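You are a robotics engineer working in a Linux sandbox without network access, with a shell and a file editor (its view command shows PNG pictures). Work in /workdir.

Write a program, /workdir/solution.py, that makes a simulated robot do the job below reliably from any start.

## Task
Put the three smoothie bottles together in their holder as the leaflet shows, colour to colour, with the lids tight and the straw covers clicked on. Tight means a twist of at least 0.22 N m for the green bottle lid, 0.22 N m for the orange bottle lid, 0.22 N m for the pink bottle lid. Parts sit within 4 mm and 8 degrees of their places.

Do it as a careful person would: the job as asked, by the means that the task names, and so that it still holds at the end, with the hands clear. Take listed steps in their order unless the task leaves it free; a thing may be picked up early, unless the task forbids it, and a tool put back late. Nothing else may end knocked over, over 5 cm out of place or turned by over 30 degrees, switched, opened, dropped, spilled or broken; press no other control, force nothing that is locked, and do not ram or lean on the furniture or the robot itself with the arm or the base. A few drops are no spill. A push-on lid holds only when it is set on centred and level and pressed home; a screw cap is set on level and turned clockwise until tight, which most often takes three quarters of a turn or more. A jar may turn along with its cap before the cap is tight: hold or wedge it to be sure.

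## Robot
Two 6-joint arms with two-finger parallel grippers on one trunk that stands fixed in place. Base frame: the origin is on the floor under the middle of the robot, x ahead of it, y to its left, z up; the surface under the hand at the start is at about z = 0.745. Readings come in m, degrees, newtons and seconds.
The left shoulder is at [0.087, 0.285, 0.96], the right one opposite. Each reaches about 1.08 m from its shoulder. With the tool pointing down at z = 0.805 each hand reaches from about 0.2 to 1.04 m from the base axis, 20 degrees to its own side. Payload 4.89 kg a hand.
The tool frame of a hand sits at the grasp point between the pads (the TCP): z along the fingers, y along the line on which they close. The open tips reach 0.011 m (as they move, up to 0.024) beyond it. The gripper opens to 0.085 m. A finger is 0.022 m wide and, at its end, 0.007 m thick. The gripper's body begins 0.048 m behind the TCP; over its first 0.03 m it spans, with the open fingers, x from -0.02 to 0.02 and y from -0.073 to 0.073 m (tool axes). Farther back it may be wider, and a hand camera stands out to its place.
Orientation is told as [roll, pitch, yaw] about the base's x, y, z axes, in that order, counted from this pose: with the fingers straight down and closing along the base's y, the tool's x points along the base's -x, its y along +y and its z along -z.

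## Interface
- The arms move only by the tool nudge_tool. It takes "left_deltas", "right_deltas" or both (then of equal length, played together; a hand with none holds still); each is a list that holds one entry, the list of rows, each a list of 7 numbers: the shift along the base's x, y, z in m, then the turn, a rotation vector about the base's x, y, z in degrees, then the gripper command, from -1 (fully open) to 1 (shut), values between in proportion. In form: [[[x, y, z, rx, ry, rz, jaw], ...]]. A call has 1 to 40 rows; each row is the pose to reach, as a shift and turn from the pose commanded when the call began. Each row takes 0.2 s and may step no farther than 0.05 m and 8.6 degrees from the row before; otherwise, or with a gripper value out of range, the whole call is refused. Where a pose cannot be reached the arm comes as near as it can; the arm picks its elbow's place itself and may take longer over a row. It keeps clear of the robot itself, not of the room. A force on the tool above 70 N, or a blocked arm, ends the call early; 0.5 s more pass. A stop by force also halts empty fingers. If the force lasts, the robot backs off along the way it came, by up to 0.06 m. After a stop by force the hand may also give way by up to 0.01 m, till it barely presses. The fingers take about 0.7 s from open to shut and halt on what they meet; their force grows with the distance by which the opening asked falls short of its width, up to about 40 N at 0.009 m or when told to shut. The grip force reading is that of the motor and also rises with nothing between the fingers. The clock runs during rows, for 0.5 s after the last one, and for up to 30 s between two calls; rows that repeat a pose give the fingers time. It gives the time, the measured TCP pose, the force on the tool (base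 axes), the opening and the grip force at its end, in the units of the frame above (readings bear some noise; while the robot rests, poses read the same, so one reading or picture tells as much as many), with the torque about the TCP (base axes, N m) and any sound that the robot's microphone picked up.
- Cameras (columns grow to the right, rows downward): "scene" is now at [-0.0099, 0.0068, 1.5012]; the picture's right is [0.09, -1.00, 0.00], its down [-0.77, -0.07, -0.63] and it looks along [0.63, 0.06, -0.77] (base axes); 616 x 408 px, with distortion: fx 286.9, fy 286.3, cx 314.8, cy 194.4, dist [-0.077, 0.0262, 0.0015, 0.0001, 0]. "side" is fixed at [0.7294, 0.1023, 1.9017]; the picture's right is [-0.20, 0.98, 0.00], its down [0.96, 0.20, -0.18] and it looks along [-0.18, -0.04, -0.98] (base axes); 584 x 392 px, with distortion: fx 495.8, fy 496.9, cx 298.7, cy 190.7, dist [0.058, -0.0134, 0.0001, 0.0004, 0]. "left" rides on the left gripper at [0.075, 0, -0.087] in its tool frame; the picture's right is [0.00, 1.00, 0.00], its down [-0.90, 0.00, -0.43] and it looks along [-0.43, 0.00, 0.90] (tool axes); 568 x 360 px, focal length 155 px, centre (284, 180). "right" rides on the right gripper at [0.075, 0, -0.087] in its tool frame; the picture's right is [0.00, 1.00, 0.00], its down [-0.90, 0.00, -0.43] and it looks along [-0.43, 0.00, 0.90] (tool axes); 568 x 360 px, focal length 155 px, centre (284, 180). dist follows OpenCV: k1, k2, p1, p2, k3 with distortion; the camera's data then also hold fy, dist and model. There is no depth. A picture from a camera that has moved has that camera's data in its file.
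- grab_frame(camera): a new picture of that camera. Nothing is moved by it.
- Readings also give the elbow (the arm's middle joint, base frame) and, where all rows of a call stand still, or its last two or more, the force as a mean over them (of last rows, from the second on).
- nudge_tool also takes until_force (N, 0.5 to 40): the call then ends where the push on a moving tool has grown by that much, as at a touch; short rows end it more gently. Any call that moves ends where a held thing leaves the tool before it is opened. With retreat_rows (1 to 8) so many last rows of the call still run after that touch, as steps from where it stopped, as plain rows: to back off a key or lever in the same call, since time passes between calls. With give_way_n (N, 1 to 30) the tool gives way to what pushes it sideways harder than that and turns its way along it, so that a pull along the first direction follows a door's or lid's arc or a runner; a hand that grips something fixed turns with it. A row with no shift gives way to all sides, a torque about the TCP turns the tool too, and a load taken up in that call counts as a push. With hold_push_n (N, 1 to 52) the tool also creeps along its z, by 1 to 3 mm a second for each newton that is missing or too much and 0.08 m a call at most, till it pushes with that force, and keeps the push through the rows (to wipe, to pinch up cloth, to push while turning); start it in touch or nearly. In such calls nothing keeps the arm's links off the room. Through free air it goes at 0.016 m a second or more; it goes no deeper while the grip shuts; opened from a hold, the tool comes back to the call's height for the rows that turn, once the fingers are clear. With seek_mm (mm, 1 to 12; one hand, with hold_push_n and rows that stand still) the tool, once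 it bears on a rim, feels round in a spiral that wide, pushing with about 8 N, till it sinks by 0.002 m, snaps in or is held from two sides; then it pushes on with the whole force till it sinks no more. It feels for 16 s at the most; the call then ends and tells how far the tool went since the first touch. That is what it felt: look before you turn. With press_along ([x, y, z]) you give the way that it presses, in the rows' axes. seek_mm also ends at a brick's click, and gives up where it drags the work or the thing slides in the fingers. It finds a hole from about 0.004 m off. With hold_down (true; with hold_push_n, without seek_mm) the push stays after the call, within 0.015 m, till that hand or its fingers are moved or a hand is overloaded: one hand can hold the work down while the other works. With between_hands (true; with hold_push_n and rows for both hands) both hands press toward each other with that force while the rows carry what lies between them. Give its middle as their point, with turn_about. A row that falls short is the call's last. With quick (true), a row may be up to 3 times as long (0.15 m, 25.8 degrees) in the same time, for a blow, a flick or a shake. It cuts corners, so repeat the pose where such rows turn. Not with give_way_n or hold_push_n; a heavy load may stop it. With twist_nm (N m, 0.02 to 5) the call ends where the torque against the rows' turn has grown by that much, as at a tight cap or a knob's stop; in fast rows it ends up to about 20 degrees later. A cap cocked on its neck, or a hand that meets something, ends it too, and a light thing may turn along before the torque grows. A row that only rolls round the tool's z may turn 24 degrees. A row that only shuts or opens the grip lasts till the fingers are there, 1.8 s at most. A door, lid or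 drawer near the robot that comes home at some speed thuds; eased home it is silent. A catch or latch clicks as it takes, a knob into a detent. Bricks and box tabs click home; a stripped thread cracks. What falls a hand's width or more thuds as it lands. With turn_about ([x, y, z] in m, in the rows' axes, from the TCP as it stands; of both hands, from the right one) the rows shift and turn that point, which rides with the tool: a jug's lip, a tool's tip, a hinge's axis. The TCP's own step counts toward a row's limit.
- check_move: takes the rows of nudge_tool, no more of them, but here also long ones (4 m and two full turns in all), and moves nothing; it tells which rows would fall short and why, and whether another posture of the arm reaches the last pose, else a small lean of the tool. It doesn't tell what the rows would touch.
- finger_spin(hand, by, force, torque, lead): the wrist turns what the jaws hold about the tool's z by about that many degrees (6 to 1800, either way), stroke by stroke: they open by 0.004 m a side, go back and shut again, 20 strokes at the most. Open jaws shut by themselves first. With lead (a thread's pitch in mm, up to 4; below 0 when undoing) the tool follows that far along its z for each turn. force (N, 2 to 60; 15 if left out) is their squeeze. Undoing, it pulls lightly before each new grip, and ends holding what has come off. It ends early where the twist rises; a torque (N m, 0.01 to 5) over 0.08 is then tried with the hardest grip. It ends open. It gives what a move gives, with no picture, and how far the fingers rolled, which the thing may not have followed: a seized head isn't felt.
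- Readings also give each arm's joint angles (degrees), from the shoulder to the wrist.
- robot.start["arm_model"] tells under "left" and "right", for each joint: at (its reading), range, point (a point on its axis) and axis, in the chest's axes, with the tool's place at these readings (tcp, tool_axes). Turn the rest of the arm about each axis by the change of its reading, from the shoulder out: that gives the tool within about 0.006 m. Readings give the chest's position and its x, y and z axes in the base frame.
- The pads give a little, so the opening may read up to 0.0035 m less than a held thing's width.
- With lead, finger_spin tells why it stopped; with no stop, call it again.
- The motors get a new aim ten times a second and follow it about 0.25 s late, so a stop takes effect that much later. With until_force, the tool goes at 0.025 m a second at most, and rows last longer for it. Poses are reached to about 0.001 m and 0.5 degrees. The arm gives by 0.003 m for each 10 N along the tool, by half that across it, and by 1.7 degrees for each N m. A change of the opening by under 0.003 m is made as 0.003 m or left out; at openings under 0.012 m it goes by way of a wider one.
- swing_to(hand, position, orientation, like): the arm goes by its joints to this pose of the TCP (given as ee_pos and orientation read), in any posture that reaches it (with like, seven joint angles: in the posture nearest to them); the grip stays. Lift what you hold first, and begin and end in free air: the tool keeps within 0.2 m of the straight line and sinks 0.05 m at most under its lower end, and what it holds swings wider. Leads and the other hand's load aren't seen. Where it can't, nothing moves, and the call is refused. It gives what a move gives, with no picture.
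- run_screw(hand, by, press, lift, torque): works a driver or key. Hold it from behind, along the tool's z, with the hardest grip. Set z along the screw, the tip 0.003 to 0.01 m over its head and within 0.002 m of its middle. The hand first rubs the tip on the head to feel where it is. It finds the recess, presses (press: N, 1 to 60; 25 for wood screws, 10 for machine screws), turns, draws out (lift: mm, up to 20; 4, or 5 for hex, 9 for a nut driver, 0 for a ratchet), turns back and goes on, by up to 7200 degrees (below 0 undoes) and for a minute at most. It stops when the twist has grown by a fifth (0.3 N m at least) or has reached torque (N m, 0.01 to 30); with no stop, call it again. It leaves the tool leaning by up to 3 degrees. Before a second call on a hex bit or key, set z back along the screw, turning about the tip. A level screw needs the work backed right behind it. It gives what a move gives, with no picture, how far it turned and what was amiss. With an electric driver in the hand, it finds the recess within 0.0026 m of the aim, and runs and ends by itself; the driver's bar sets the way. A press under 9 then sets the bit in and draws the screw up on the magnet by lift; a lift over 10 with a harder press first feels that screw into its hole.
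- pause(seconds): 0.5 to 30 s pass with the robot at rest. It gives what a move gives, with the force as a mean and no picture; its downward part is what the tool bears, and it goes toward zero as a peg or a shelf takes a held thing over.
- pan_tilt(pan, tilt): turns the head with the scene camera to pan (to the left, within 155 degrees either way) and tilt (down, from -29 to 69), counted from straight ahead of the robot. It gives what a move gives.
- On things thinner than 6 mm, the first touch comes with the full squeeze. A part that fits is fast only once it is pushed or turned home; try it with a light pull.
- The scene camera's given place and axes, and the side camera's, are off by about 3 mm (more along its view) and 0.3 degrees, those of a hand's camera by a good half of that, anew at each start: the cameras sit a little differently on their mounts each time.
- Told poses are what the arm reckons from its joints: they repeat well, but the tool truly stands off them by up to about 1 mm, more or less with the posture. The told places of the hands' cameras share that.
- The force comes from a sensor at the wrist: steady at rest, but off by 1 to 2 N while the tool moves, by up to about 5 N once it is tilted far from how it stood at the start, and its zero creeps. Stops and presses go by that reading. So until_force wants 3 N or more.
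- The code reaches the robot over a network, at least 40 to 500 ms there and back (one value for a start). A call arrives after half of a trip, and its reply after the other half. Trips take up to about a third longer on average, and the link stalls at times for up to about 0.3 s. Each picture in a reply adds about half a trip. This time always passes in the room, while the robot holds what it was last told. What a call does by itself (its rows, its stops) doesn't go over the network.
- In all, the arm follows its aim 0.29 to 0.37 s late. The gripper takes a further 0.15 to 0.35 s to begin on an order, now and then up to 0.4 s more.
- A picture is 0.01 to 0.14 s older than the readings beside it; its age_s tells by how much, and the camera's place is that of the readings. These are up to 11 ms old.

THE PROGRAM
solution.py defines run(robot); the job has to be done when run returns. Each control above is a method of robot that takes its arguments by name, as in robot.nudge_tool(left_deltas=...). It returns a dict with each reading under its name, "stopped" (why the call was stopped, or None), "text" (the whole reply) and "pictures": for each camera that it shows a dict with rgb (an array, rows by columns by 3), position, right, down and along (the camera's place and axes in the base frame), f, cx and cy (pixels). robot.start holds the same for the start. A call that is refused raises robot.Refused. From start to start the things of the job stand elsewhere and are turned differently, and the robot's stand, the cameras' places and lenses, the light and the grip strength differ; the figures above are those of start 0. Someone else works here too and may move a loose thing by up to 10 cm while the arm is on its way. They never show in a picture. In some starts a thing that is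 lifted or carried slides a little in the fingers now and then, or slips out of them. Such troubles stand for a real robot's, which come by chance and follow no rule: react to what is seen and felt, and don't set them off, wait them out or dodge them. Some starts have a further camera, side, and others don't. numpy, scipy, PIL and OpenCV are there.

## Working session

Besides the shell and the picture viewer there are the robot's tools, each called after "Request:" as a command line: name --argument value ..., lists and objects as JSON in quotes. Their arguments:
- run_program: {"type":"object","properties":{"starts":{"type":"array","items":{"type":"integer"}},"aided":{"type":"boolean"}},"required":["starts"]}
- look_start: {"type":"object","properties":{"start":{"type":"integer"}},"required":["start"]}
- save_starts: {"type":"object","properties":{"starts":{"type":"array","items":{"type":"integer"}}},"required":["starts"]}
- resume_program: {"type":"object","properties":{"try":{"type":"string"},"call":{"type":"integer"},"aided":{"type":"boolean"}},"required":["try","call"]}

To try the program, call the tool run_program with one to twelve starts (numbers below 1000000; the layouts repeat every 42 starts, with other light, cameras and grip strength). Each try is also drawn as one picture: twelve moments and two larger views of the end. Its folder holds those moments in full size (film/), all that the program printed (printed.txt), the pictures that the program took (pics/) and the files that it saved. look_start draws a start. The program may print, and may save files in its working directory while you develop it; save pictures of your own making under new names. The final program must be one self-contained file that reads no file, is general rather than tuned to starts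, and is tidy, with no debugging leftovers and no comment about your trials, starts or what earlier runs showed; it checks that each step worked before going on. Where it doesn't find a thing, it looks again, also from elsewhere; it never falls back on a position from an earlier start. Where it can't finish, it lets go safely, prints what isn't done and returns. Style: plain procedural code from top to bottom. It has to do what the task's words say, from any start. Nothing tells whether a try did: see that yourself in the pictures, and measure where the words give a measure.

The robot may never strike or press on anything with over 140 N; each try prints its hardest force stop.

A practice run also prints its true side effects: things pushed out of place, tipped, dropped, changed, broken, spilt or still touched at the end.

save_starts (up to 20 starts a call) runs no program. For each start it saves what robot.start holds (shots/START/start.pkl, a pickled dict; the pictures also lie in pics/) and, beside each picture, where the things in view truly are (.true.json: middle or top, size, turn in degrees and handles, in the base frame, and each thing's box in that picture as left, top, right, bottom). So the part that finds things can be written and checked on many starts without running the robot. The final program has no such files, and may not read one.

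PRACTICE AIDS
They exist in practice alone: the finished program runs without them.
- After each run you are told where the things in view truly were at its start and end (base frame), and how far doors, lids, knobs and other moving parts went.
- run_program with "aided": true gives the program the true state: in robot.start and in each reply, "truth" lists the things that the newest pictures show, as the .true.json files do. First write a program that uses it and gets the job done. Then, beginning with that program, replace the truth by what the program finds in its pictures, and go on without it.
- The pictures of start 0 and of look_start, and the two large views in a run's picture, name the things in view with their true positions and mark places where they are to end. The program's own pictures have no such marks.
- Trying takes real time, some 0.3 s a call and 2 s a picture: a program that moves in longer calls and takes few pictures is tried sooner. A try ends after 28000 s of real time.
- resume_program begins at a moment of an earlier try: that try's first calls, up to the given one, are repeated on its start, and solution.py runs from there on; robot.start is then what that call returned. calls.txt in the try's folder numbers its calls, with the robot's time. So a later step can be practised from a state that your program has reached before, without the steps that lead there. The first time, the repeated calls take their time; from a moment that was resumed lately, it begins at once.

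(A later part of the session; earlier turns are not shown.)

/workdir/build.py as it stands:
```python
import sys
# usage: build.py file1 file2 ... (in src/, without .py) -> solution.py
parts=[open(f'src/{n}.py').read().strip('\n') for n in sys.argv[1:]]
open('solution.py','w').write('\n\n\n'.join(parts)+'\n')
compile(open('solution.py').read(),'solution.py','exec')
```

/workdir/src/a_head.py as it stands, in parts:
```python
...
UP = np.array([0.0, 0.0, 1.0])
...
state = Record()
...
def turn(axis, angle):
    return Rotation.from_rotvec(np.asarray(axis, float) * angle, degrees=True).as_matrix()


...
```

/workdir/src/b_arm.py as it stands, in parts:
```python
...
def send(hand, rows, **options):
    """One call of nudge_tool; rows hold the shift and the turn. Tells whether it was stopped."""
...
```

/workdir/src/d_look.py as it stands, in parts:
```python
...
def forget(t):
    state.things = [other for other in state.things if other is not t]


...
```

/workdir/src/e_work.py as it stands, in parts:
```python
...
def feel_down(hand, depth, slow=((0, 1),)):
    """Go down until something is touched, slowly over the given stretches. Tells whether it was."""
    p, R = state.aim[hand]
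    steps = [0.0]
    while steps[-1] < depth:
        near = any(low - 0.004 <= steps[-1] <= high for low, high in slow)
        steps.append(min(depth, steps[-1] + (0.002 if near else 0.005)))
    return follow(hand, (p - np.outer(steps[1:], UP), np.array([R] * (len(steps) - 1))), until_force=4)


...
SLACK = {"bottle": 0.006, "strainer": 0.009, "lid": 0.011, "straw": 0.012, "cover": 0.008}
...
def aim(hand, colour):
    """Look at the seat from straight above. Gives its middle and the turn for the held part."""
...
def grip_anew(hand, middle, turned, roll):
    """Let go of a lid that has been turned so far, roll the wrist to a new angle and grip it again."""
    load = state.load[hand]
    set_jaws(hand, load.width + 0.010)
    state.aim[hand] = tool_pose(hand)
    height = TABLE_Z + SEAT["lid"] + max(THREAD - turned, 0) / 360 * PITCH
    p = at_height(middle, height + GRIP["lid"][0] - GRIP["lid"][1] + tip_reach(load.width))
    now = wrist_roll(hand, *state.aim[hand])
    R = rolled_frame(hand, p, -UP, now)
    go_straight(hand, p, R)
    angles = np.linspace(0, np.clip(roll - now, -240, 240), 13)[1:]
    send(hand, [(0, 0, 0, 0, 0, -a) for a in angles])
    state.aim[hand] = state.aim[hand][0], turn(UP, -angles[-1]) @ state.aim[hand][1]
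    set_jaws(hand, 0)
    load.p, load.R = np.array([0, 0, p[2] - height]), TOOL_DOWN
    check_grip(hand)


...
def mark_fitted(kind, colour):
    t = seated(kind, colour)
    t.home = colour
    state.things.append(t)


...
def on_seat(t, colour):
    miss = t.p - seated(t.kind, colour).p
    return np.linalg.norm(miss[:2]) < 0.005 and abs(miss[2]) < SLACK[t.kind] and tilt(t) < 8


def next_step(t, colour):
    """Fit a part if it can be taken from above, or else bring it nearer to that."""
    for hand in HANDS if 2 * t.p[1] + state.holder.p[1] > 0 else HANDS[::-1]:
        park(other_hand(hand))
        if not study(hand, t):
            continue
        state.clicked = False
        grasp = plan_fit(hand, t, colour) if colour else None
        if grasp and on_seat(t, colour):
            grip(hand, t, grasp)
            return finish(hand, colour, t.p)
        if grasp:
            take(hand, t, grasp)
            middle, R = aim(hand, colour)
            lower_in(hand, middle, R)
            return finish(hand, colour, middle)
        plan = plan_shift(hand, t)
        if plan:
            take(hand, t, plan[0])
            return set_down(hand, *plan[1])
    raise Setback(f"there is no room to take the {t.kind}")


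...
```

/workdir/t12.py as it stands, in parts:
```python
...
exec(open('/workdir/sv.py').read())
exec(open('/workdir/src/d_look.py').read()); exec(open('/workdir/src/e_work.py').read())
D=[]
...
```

```bash
cd /workdir && python - <<'E'
s=open('src/e_work.py').read()
s=s.replace('''    send(hand, [(0, 0, 0, 0, 0, -a) for a in angles])
    state.aim[hand] = state.aim[hand][0], turn(UP, -angles[-1]) @ state.aim[hand][1]
''','''    p, R = state.aim[hand]
    send(hand, [(0, 0, 0, *(R[:, 2] * a)) for a in angles])
    state.aim[hand] = p, turn(R[:, 2], angles[-1]) @ R
''')
s=s.replace("and abs(miss[2]) < SLACK[t.kind] and","and -0.004 < miss[2] < SLACK[t.kind] and")
s=s.replace('''        state.clicked = False
''','''        if colour and on_seat(t, colour) and t.kind not in ("lid", "cover"):
            forget(t)
            return mark_fitted(t.kind, colour)
        state.clicked = False
''')
open('src/e_work.py','w').write(s)
E
python build.py a_head b_arm c_sight d_look e_work dev_log
```

```text
(no output)
```

Request:
run_program --starts '[0,3,8,18,20,31,34,2]' --aided true

```text
start 0: the program ran to its end; ended at 1139 s after 519 calls; force stops 0; side effects: go cover green is still touched; picture: runs/012_start0/film.png
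truly, at the start (base frame, m): green smoothie bottle middle [0.715, 0.139, 0.819], turned -27.0 degrees; strainer insert middle [0.613, 0.255, 0.772], turned -133.0 degrees; steel straw middle [0.706, 0.075, 0.841], turned -90.0 degrees; orange smoothie bottle middle [0.633, 0.496, 0.772], turned -31.0 degrees; strainer insert middle [0.8, 0.339, 0.764], turned -120.0 degrees; steel straw middle [0.706, 0.02, 0.841], turned -90.0 degrees; pink smoothie bottle middle [0.682, 0.442, 0.807], turned -116.0 degrees; strainer insert middle [0.427, 0.354, 0.76], turned 51.0 degrees; steel straw middle [0.706, -0.035, 0.841], turned -90.0 degrees; green bottle lid middle [0.523, -0.292, 0.775], turned 10.0 degrees; green straw cover middle [0.556, -0.406, 0.759], turned -100.0 degrees; orange bottle lid middle [0.426, -0.114, 0.77], turned 31.0 degrees; orange straw cover middle [0.482, 0.056, 0.77], turned 151.0 degrees; pink bottle lid middle [0.556, -0.199, 0.775], turned -35.0 degrees; pink straw cover middle [0.801, -0.289, 0.758], turned -84.0 degrees; bottle holder middle [0.561, 0.02, 0.784], turned -90.0 degrees
truly, at the end (base frame, m): green smoothie bottle middle [0.562, 0.105, 0.824], turned -1.0 degrees; strainer insert middle [0.562, 0.105, 0.879], turned -160.0 degrees; steel straw middle [0.562, 0.105, 0.85], turned -90.0 degrees; orange smoothie bottle middle [0.562, 0.02, 0.824], turned 91.0 degrees; strainer insert middle [0.563, -0.065, 0.879], turned 11.0 degrees; steel straw middle [0.564, 0.021, 0.85], turned -90.0 degrees; pink smoothie bottle middle [0.562, -0.065, 0.824], turned -176.0 degrees; strainer insert middle [0.563, 0.02, 0.879], turned 7.0 degrees; steel straw middle [0.561, -0.064, 0.85], turned -90.0 degrees; green bottle lid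 middle [0.562, 0.105, 0.893], turned 126.0 degrees; green straw cover middle [0.562, 0.103, 0.98], turned 163.0 degrees; orange bottle lid middle [0.562, 0.02, 0.893], turned 127.0 degrees; orange straw cover middle [0.482, 0.059, 0.771], turned 90.0 degrees; pink bottle lid middle [0.562, -0.065, 0.893], turned 67.0 degrees; pink straw cover middle [0.801, -0.289, 0.758], turned -84.0 degrees; bottle holder middle [0.562, 0.02, 0.784], turned -90.0 degrees
Not done: the cover at the green pocket.
Not done: the cover at the orange pocket.
Not done: the cover at the pink pocket.
fitted 12 setbacks 32  cpu 475

start 3: the program ran to its end; ended at 2053 s after 954 calls; force stops 3, the hardest at 104 N; side effects: none; picture: runs/012_start3/film.png
truly, at the start (base frame, m): green smoothie bottle middle [0.577, 0.227, 0.819], turned -108.0 degrees; strainer insert middle [0.401, 0.363, 0.772], turned 26.0 degrees; steel straw middle [0.556, 0.125, 0.841], turned -90.0 degrees; orange smoothie bottle middle [0.549, 0.378, 0.819], turned 2.0 degrees; strainer insert middle [0.484, 0.479, 0.765], turned 112.0 degrees; steel straw middle [0.556, 0.07, 0.841], turned -90.0 degrees; pink smoothie bottle middle [0.597, 0.571, 0.772], turned 0.0 degrees; strainer insert middle [0.6, 0.305, 0.772], turned 15.0 degrees; steel straw middle [0.556, 0.015, 0.841], turned -90.0 degrees; green bottle lid middle [0.466, -0.232, 0.775], turned 176.0 degrees; green straw cover middle [0.486, -0.301, 0.77], turned 143.0 degrees; orange bottle lid middle [0.283, 0.027, 0.771], turned 82.0 degrees; orange straw cover middle [0.531, -0.052, 0.77], turned 110.0 degrees; pink bottle lid middle [0.609, -0.266, 0.775], turned 111.0 degrees; pink straw cover middle [0.66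, -0.173, 0.758], turned 34.0 degrees; bottle leaflet middle [0.74, 0.17, 0.878], turned -89.0 degrees
truly, at the end (base frame, m): green smoothie bottle middle [0.446, 0.273, 0.784], turned -90.0 degrees; strainer insert middle [0.501, 0.273, 0.784], turned -90.0 degrees; steel straw middle [0.472, 0.273, 0.781], turned -90.0 degrees; orange smoothie bottle middle [0.392, 0.073, 0.824], turned 9.0 degrees; strainer insert middle [0.392, 0.074, 0.879], turned -148.0 degrees; steel straw middle [0.393, 0.073, 0.85], turned -83.0 degrees; pink smoothie bottle middle [0.405, -0.011, 0.824], turned 100.0 degrees; strainer insert middle [0.406, -0.011, 0.879], turned 119.0 degrees; steel straw middle [0.407, -0.011, 0.85], turned -99.0 degrees; green bottle lid middle [0.515, 0.273, 0.784], turned 90.0 degrees; green straw cover middle [0.543, 0.274, 0.784], turned 90.0 degrees; orange bottle lid middle [0.392, 0.073, 0.893], turned 157.0 degrees; orange straw cover middle [0.392, 0.073, 0.921], turned 107.0 degrees; pink bottle lid middle [0.405, -0.011, 0.893], turned -145.0 degrees; pink straw cover middle [0.405, -0.011, 0.921], turned -82.0 degrees; green towel middle [0.711, -0.468, 0.766], its own corners [[0.751, -0.557, 0.746], [0.676, -0.555, 0.749], [0.621, -0.526, 0.748], [0.749, -0.392, 0.747]], 21% lying open
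Not done: the cover at the green pocket.
fitted 14 setbacks 17  cpu 118

start 8: the program ran to its end; ended at 2014 s after 993 calls; force stops 12, the hardest at 121 N; side effects: none; picture: runs/012_start8/film.png
truly, at the start (base frame, m): green smoothie bottle middle [0.557, 0.121, 0.819], turned -95.0 degrees; strainer insert middle [0.486, 0.447, 0.772], turned -155.0 degrees; steel straw middle [0.606, 0.125, 0.841], turned -90.0 degrees; orange smoothie bottle middle [0.591, 0.32, 0.819], turned 30.0 degrees; strainer insert middle [0.686, 0.374, 0.764], turned -92.0 degrees; steel straw middle [0.606, 0.07, 0.841], turned -90.0 degrees; pink smoothie bottle middle [0.552, 0.522, 0.772], turned 178.0 degrees; strainer insert middle [0.36, 0.429, 0.772], turned -167.0 degrees; steel straw middle [0.606, 0.015, 0.841], turned -90.0 degrees; green bottle lid middle [0.41, -0.32, 0.772], turned 2.0 degrees; green straw cover middle [0.586, -0.332, 0.758], turned -80.0 degrees; orange bottle lid middle [0.356, -0.077, 0.775], turned 114.0 degrees; orange straw cover middle [0.641, 0.025, 0.77], turned 173.0 degrees; pink bottle lid middle [0.511, -0.165, 0.775], turned -90.0 degrees; pink straw cover middle [0.656, -0.225, 0.77], turned -57.0 degrees; bottle leaflet middle [0.825, 0.065, 0.878], turned -94.0 degrees
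truly, at the end (base frame, m): green smoothie bottle middle [0.497, 0.253, 0.784], turned -93.0 degrees; strainer insert middle [0.523, -0.163, 0.783], turned -121.0 degrees; steel straw middle [0.523, 0.251, 0.782], turned 88.0 degrees; orange smoothie bottle middle [0.549, -0.023, 0.784], turned 44.0 degrees; strainer insert middle [0.588, -0.062, 0.785], turned 44.0 degrees; steel straw middle [0.568, -0.041, 0.782], turned -137.0 degrees; pink smoothie bottle middle [0.475, -0.135, 0.784], turned -121.0 degrees; strainer insert middle [0.552, 0.249, 0.784], turned 87.0 degrees; steel straw middle [0.498, -0.148, 0.78], turned -108.0 degrees; green bottle lid middle [0.566, 0.249, 0.784], turned 87.0 degrees; green straw cover middle [0.594, 0.247, 0.784], turned -93.0 degrees; orange bottle lid middle [0.597, -0.072, 0.784], turned -136.0 degrees; orange straw cover middle [0.616, -0.092, 0.784], turned 44.0 degrees; pink bottle lid middle [0.534, -0.17, 0.784], turned 59.0 degrees; pink straw cover middle [0.562, -0.187, 0.781], turned 67.0 degrees; cork board middle [0.506, 0.07, 0.773], turned -90.0 degrees
Not done: the cover at the green pocket.
Not done: the cover at the orange pocket.
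Not done: the cover at the pink pocket.
fitted 12 setbacks 26  cpu 123

start 18: the program ran to its end; ended at 1933 s after 990 calls; force stops 1, the hardest at 70 N; side effects: none; picture: runs/012_start18/film.png
truly, at the start (base frame, m): green smoothie bottle middle [0.501, 0.158, 0.819], turned 89.0 degrees; strainer insert middle [0.429, 0.352, 0.772], turned -137.0 degrees; steel straw middle [0.556, 0.075, 0.841], turned -90.0 degrees; orange smoothie bottle middle [0.481, 0.255, 0.819], turned -97.0 degrees; strainer insert middle [0.336, 0.436, 0.764], turned 10.0 degrees; steel straw middle [0.556, 0.02, 0.841], turned -90.0 degrees; pink smoothie bottle middle [0.328, 0.29, 0.819], turned 169.0 degrees; strainer insert middle [0.511, 0.431, 0.76], turned 9.0 degrees; steel straw middle [0.556, -0.035, 0.841], turned -90.0 degrees; green bottle lid middle [0.371, -0.341, 0.775], turned -68.0 degrees; green straw cover middle [0.253, -0.326, 0.758], turned 47.0 degrees; orange bottle lid middle [0.274, -0.206, 0.769], turned 139.0 degrees; orange straw cover middle [0.563, 0.117, 0.77], turned -80.0 degrees; pink bottle lid middle [0.431, -0.192, 0.775], turned 162.0 degrees; pink straw cover middle [0.586, -0.188, 0.771], turned 25.0 degrees; bottle leaflet middle [0.778, 0.063, 0.878], turned -103.0 degrees
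truly, at the end (base frame, m): green smoothie bottle middle [0.415, 0.105, 0.824], turned 90.0 degrees; strainer insert middle [0.414, 0.105, 0.879], turned -165.0 degrees; steel straw middle [0.415, 0.105, 0.85], turned -90.0 degrees; orange smoothie bottle middle [0.515, -0.077, 0.784], turned -132.0 degrees; strainer insert middle [0.413, -0.064, 0.879], turned 136.0 degrees; steel straw middle [0.538, -0.098, 0.782], turned -143.0 degrees; pink smoothie bottle middle [0.412, -0.064, 0.824], turned -177.0 degrees; strainer insert middle [0.556, -0.114, 0.785], turned -132.0 degrees; steel straw middle [0.411, -0.063, 0.85], turned -86.0 degrees; green bottle lid middle [0.415, 0.105, 0.893], turned 52.0 degrees; green straw cover middle [0.415, 0.105, 0.921], turned 45.0 degrees; orange bottle lid middle [0.567, -0.123, 0.784], turned 48.0 degrees; orange straw cover middle [0.578, -0.278, 0.779], turned -131.0 degrees; pink bottle lid middle [0.412, -0.064, 0.893], turned -107.0 degrees; pink straw cover middle [0.412, -0.064, 0.921], turned -108.0 degrees; green towel middle [0.711, -0.518, 0.766], its own corners [[0.751, -0.607, 0.746], [0.676, -0.605, 0.749], [0.621, -0.576, 0.748], [0.749, -0.442, 0.747]], 21% lying open
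Not done: the cover at the orange pocket.
fitted 14 setbacks 9  cpu 125

start 20: the program ran to its end; ended at 1525 s after 780 calls; force stops 1, the hardest at 70 N; side effects: go lid green is still touched; go cover green is still touched; picture: runs/012_start20/film.png
truly, at the start (base frame, m): green smoothie bottle middle [0.373, 0.175, 0.819], turned -91.0 degrees; strainer insert middle [0.504, 0.431, 0.764], turned 39.0 degrees; steel straw middle [0.606, 0.075, 0.841], turned -90.0 degrees; orange smoothie bottle middle [0.577, 0.301, 0.819], turned 99.0 degrees; strainer insert middle [0.348, 0.386, 0.772], turned -102.0 degrees; steel straw middle [0.606, 0.02, 0.841], turned -90.0 degrees; pink smoothie bottle middle [0.749, 0.358, 0.772], turned 86.0 degrees; strainer insert middle [0.428, 0.346, 0.772], turned -26.0 degrees; steel straw middle [0.606, -0.035, 0.841], turned -90.0 degrees; green bottle lid middle [0.35, -0.313, 0.775], turned 135.0 degrees; green straw cover middle [0.492, -0.237, 0.77], turned 147.0 degrees; orange bottle lid middle [0.354, -0.198, 0.775], turned 0.0 degrees; orange straw cover middle [0.37, -0.132, 0.77], turned 69.0 degrees; pink bottle lid middle [0.335, -0.069, 0.772], turned 151.0 degrees; pink straw cover middle [0.749, -0.189, 0.759], turned 34.0 degrees; bottle holder middle [0.461, 0.02, 0.784], turned -90.0 degrees
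truly, at the end (base frame, m): green smoothie bottle middle [0.62, 0.198, 0.819], turned -9.0 degrees; strainer insert middle [0.462, -0.067, 0.879], turned -135.0 degrees; steel straw middle [0.621, 0.198, 0.845], turned -12.0 degrees; orange smoothie bottle middle [0.463, 0.018, 0.824], turned 90.0 degrees; strainer insert middle [0.463, 0.017, 0.879], turned 11.0 degrees; steel straw middle [0.462, 0.018, 0.85], turned -91.0 degrees; pink smoothie bottle middle [0.463, -0.067, 0.824], turned 0.0 degrees; strainer insert middle [0.621, 0.197, 0.874], turned 15.0 degrees; steel straw middle [0.461, -0.066, 0.85], turned -91.0 degrees; green bottle lid middle [0.62, 0.198, 0.888], turned 121.0 degrees; green straw cover middle [0.621, 0.197, 0.916], turned 114.0 degrees; orange bottle lid middle [0.463, 0.018, 0.893], turned 122.0 degrees; orange straw cover middle [0.463, 0.018, 0.921], turned -42.0 degrees; pink bottle lid middle [0.463, -0.067, 0.893], turned 28.0 degrees; pink straw cover middle [0.463, -0.067, 0.921], turned 84.0 degrees; bottle leaflet middle [0.808, 0.06, 0.878], turned -93.0 degrees
Not done: the cover at the green pocket.
Not done: the cover at the orange pocket.
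fitted 13 setbacks 21  cpu 101

start 31: the program ran to its end; ended at 2085 s after 1109 calls; force stops 0; side effects: none; picture: runs/012_start31/film.png
truly, at the start (base frame, m): green smoothie bottle middle [0.756, 0.075, 0.819], turned -85.0 degrees; strainer insert middle [0.515, 0.202, 0.772], turned 172.0 degrees; steel straw middle [0.756, -0.025, 0.841], turned -90.0 degrees; orange smoothie bottle middle [0.71, 0.33, 0.807], turned -166.0 degrees; strainer insert middle [0.723, 0.236, 0.772], turned -28.0 degrees; steel straw middle [0.756, -0.08, 0.841], turned -90.0 degrees; pink smoothie bottle middle [0.548, 0.385, 0.772], turned -178.0 degrees; strainer insert middle [0.628, 0.276, 0.772], turned 3.0 degrees; steel straw middle [0.756, -0.135, 0.841], turned -90.0 degrees; green bottle lid middle [0.574, -0.489, 0.763], turned 6.0 degrees; green straw cover middle [0.661, -0.458, 0.77], turned 175.0 degrees; orange bottle lid middle [0.475, -0.319, 0.77], turned -68.0 degrees; orange straw cover middle [0.719, -0.083, 0.771], turned -172.0 degrees; pink bottle lid middle [0.502, -0.076, 0.775], turned -158.0 degrees; pink straw cover middle [0.841, -0.354, 0.758], turned 151.0 degrees; bottle holder middle [0.611, -0.08, 0.784], turned -90.0 degrees
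truly, at the end (base frame, m): green smoothie bottle middle [0.616, 0.006, 0.824], turned -89.0 degrees; strainer insert middle [0.617, 0.006, 0.879], turned 160.0 degrees; steel straw middle [0.614, 0.007, 0.85], turned -95.0 degrees; orange smoothie bottle middle [0.617, -0.08, 0.824], turned -88.0 degrees; strainer insert middle [0.617, -0.08, 0.879], turned -57.0 degrees; steel straw middle [0.615, -0.08, 0.85], turned 138.0 degrees; pink smoothie bottle middle [0.617, -0.165, 0.824], turned 92.0 degrees; strainer insert middle [0.618, -0.165, 0.879], turned -34.0 degrees; steel straw middle [0.616, -0.165, 0.85], turned -89.0 degrees; green bottle lid middle [0.616, 0.006, 0.893], turned -104.0 degrees; green straw cover middle [0.616, 0.006, 0.921], turned -60.0 degrees; orange bottle lid middle [0.617, -0.08, 0.893], turned 36.0 degrees; orange straw cover middle [0.617, -0.08, 0.921], turned 0.0 degrees; pink bottle lid middle [0.617, -0.165, 0.893], turned -75.0 degrees; pink straw cover middle [0.617, -0.165, 0.921], turned -30.0 degrees
Not done: the cover at the green pocket.
Not done: the cover at the orange pocket.
Not done: the cover at the pink pocket.
fitted 12 setbacks 26  cpu 141

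start 34: the program ran to its end; ended at 1271 s after 700 calls; force stops 13, the hardest at 100 N; side effects: go lid green is still touched; go cover green is still touched; picture: runs/012_start34/film.png
truly, at the start (base frame, m): green smoothie bottle middle [0.595, 0.201, 0.819], turned -168.0 degrees; strainer insert middle [0.616, 0.32, 0.772], turned 141.0 degrees; steel straw middle [0.606, 0.125, 0.841], turned -90.0 degrees; orange smoothie bottle middle [0.663, 0.448, 0.819], turned 28.0 degrees; strainer insert middle [0.539, 0.364, 0.772], turned -148.0 degrees; steel straw middle [0.606, 0.07, 0.841], turned -90.0 degrees; pink smoothie bottle middle [0.401, 0.441, 0.819], turned -97.0 degrees; strainer insert middle [0.354, 0.324, 0.772], turned 158.0 degrees; steel straw middle [0.606, 0.015, 0.841], turned -90.0 degrees; green bottle lid middle [0.532, -0.258, 0.775], turned -65.0 degrees; green straw cover middle [0.453, -0.25, 0.771], turned -62.0 degrees; orange bottle lid middle [0.35, -0.112, 0.775], turned -107.0 degrees; orange straw cover middle [0.533, 0.085, 0.771], turned 95.0 degrees; pink bottle lid middle [0.511, -0.165, 0.775], turned -90.0 degrees; pink straw cover middle [0.618, -0.127, 0.771], turned -171.0 degrees; bottle holder middle [0.461, 0.07, 0.784], turned -90.0 degrees
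truly, at the end (base frame, m): green smoothie bottle middle [0.639, 0.268, 0.819], turned 141.0 degrees; strainer insert middle [0.463, 0.069, 0.879], turned 120.0 degrees; steel straw middle [0.639, 0.269, 0.845], turned -125.0 degrees; orange smoothie bottle middle [0.463, 0.069, 0.824], turned 2.0 degrees; strainer insert middle [0.463, -0.016, 0.879], turned 171.0 degrees; steel straw middle [0.463, 0.069, 0.85], turned -91.0 degrees; pink smoothie bottle middle [0.463, -0.016, 0.824], turned -91.0 degrees; strainer insert middle [0.64, 0.269, 0.874], turned 18.0 degrees; steel straw middle [0.462, -0.016, 0.85], turned -106.0 degrees; green bottle lid middle [0.64, 0.268, 0.888], turned 22.0 degrees; green straw cover middle [0.64, 0.268, 0.916], turned 43.0 degrees; orange bottle lid middle [0.463, 0.069, 0.893], turned 25.0 degrees; orange straw cover middle [0.463, 0.069, 0.921], turned 60.0 degrees; pink bottle lid middle [0.463, -0.016, 0.892], turned 7.0 degrees; pink straw cover middle [0.463, -0.016, 0.921], turned -30.0 degrees; bottle leaflet middle [0.822, 0.112, 0.878], turned -82.0 degrees
Not done: the cover at the green pocket.
Not done: the cover at the pink pocket.
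fitted 13 setbacks 20  cpu 97

start 2: the program ran to its end; ended at 1874 s after 1048 calls; force stops 7, the hardest at 104 N; side effects: go bottle orange is still touched; go cover pink is still touched; go lid orange is still touched; picture: runs/012_start2/film.png
truly, at the start (base frame, m): green smoothie bottle middle [0.644, -0.057, 0.819], turned -7.0 degrees; strainer insert middle [0.451, 0.217, 0.772], turned 75.0 degrees; steel straw middle [0.706, -0.025, 0.841], turned -90.0 degrees; orange smoothie bottle middle [0.708, 0.158, 0.819], turned 79.0 degrees; strainer insert middle [0.602, 0.331, 0.764], turned 141.0 degrees; steel straw middle [0.706, -0.08, 0.841], turned -90.0 degrees; pink smoothie bottle middle [0.849, 0.225, 0.772], turned 81.0 degrees; strainer insert middle [0.52, 0.248, 0.772], turned 94.0 degrees; steel straw middle [0.706, -0.135, 0.841], turned -90.0 degrees; green bottle lid middle [0.538, -0.324, 0.775], turned -122.0 degrees; green straw cover middle [0.746, -0.423, 0.77], turned -30.0 degrees; orange bottle lid middle [0.427, -0.25, 0.77], turned 67.0 degrees; orange straw cover middle [0.737, 0.019, 0.77], turned 104.0 degrees; pink bottle lid middle [0.649, -0.244, 0.775], turned 82.0 degrees; pink straw cover middle [0.803, -0.346, 0.758], turned -59.0 degrees; bottle holder middle [0.561, -0.08, 0.784], turned -90.0 degrees
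truly, at the end (base frame, m): green smoothie bottle middle [0.558, 0.006, 0.824], turned -6.0 degrees; strainer insert middle [0.559, 0.006, 0.879], turned 53.0 degrees; steel straw middle [0.558, 0.006, 0.85], turned -85.0 degrees; orange smoothie bottle middle [0.74, -0.461, 0.784], turned 5.0 degrees; strainer insert middle [0.54, -0.163, 0.879], turned 10.0 degrees; steel straw middle [0.737, -0.435, 0.787], turned 179.0 degrees; pink smoothie bottle middle [0.539, -0.163, 0.824], turned -96.0 degrees; strainer insert middle [0.734, -0.407, 0.795], turned 1.0 degrees; steel straw middle [0.538, -0.164, 0.85], turned -108.0 degrees; green bottle lid middle [0.558, 0.006, 0.893], turned 71.0 degrees; green straw cover middle [0.558, 0.006, 0.921], turned -37.0 degrees; orange bottle lid middle [0.733, -0.394, 0.796], turned 36.0 degrees; orange straw cover middle [0.725, 0.1, 0.779], turned 99.0 degrees; pink bottle lid middle [0.539, -0.163, 0.893], turned 91.0 degrees; pink straw cover middle [0.686, -0.383, 0.816], turned -81.0 degrees; green towel middle [0.861, -0.618, 0.766], its own corners [[0.901, -0.707, 0.746], [0.826, -0.705, 0.749], [0.771, -0.676, 0.748], [0.899, -0.542, 0.747]], 21% lying open
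Not done: the cover at the orange pocket.
Not done: the cover at the pink pocket.
fitted 13 setbacks 29  cpu 137
```

```bash
cd /workdir
cat > lg.py <<'E'
# lg.py run from-pattern n [skip-pattern]
import sys,re
L=open(f'/workdir/runs/{sys.argv[1]}/log.txt').read().split('\n')
i=next((k for k,l in enumerate(L) if re.search(sys.argv[2],l)),len(L))
out=[l[:170] for l in L[i:] if not re.search(sys.argv[4] if len(sys.argv)>4 else r' holder \[|in hand|before grasp|gripped| text ',l) or 'heard' in l]
print('\n'.join(out[:int(sys.argv[3])]))
E
python lg.py 012_start31 "studied cover green" 26; echo; python lg.py 012_start0 "studied cover green" 12
```

```text
 450  850.1 studied cover green right 4 [ 0.6623 -0.4588  0.7705] 93 0.85
 459  869.7 set down 0.4
 470  888.4 studied cover green right 4 [ 0.6607 -0.4249  0.779 ] 0 0.85
 479  902.5 aim cover [0.615  0.0034 0.8925] 0.73 [ 0.5 -0.4  0. ] -0.6
 485  911.8 lowered cover (0, 0) True 0.6 [0.2, -0.4, -0.4]
 486  911.8   text ['heard: snap']
 486  914.5 press 25 False 0 0.9148 [-3.7, -0.2, 21.2] [0.07, 0.21, -0.02]
 489  918.6 SETBACK advance cover green the right arm fell short of a pose | None
 497  931.7 studied cover green right 4 [0.6148 0.0034 0.921 ] 0 0.4
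 503  943.4 press 25 False 0 0.9208 [-2.7, -2.9, 25.1] [-0.01, 0.39, -0.02]
 505  947.2 press 45 False 0 0.9018 [-4.4, -2.4, 45.5] [-0.25, 0.56, 0.0]
 508  951.3 SETBACK advance cover green the right arm fell short of a pose | None
 517  964.8 studied cover green right 4 [ 0.5885 -0.0045  0.7812] 11 0.24
 517  964.8 SETBACK advance cover green the cover is not where it was | None
 544 1015.5 at seat cover [ -4.8  -0.7 -11. ] 7.4 0.14
 544 1015.5 SETBACK advance cover orange a cover is not to be found | None
 571 1062.6 at seat cover [ -3.1   0.6 -17.1] 0.9 0.17
 571 1062.6 SETBACK advance cover orange a cover is not to be found | None
 589 1090.9 found cover orange [ 0.721 -0.073  0.783] 154 0.42
 597 1112.1 studied cover orange right 4 [ 0.7178 -0.0858  0.7713] 92 0.4
 607 1132.9 set down 2.5
 618 1152.3 studied cover orange right 4 [ 0.7898 -0.2437  0.7713] 92 0.72
 627 1170.0 set down -0.3
 638 1188.4 studied cover pink right 4 [ 0.8414 -0.3552  0.7669] 92 0.73
 647 1210.4 set down 0.5
 658 1229.4 studied cover pink right 4 [ 0.7779 -0.3559  0.779 ] 0 0.78

 488 1077.0 studied cover green right 4 [ 0.5569 -0.4064  0.7587] 91 0.89
 497 1100.4 set down -0.6
 508 1120.2 studied cover green right 4 [ 0.5499 -0.3988  0.767 ] 0 0.83
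 517 1136.1 aim cover [0.5624 0.1047 0.8925] 0.76 [ 0.8 -0.8  0. ] -0.4
 519 1138.1 SETBACK advance cover green the cover has slid in the fingers | None
 519 1138.1 SETBACK advance cover green there is no place to set the cover down | None
 519 1138.1 SETBACK advance cover green there is no place to set the cover down | None
 519 1138.1 SETBACK advance cover orange there is no place to set the cover down | None
 519 1138.1 SETBACK advance cover orange there is no place to set the cover down | None
 519 1138.1 SETBACK advance cover orange there is no place to set the cover down | None
 519 1138.1 SETBACK advance cover pink there is no place to set the cover down | None
 519 1138.1 SETBACK advance cover pink there is no place to set the cover down | None
```

```bash
cd /workdir && ls && wc -l src/*.py
```

```text
base0.py
build.py
col.py
ds.py
lg.py
mont.py
pics
rect.py
runs
shots
solution.py
src
src_011
start0
sv.py
t1.py
t10.py
t11.py
t12.py
t13.py
t14.py
t15.py
t2.py
t3.py
t4.py
t5.py
t6.py
t6d.py
t7.py
t8.py
t9.py
t_ik.py
tab.py
v
  159 src/a_head.py
  265 src/b_arm.py
  277 src/c_sight.py
  239 src/d_look.py
   70 src/dev_collect.py
   25 src/dev_log.py
  617 src/e_work.py
 1652 total
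```

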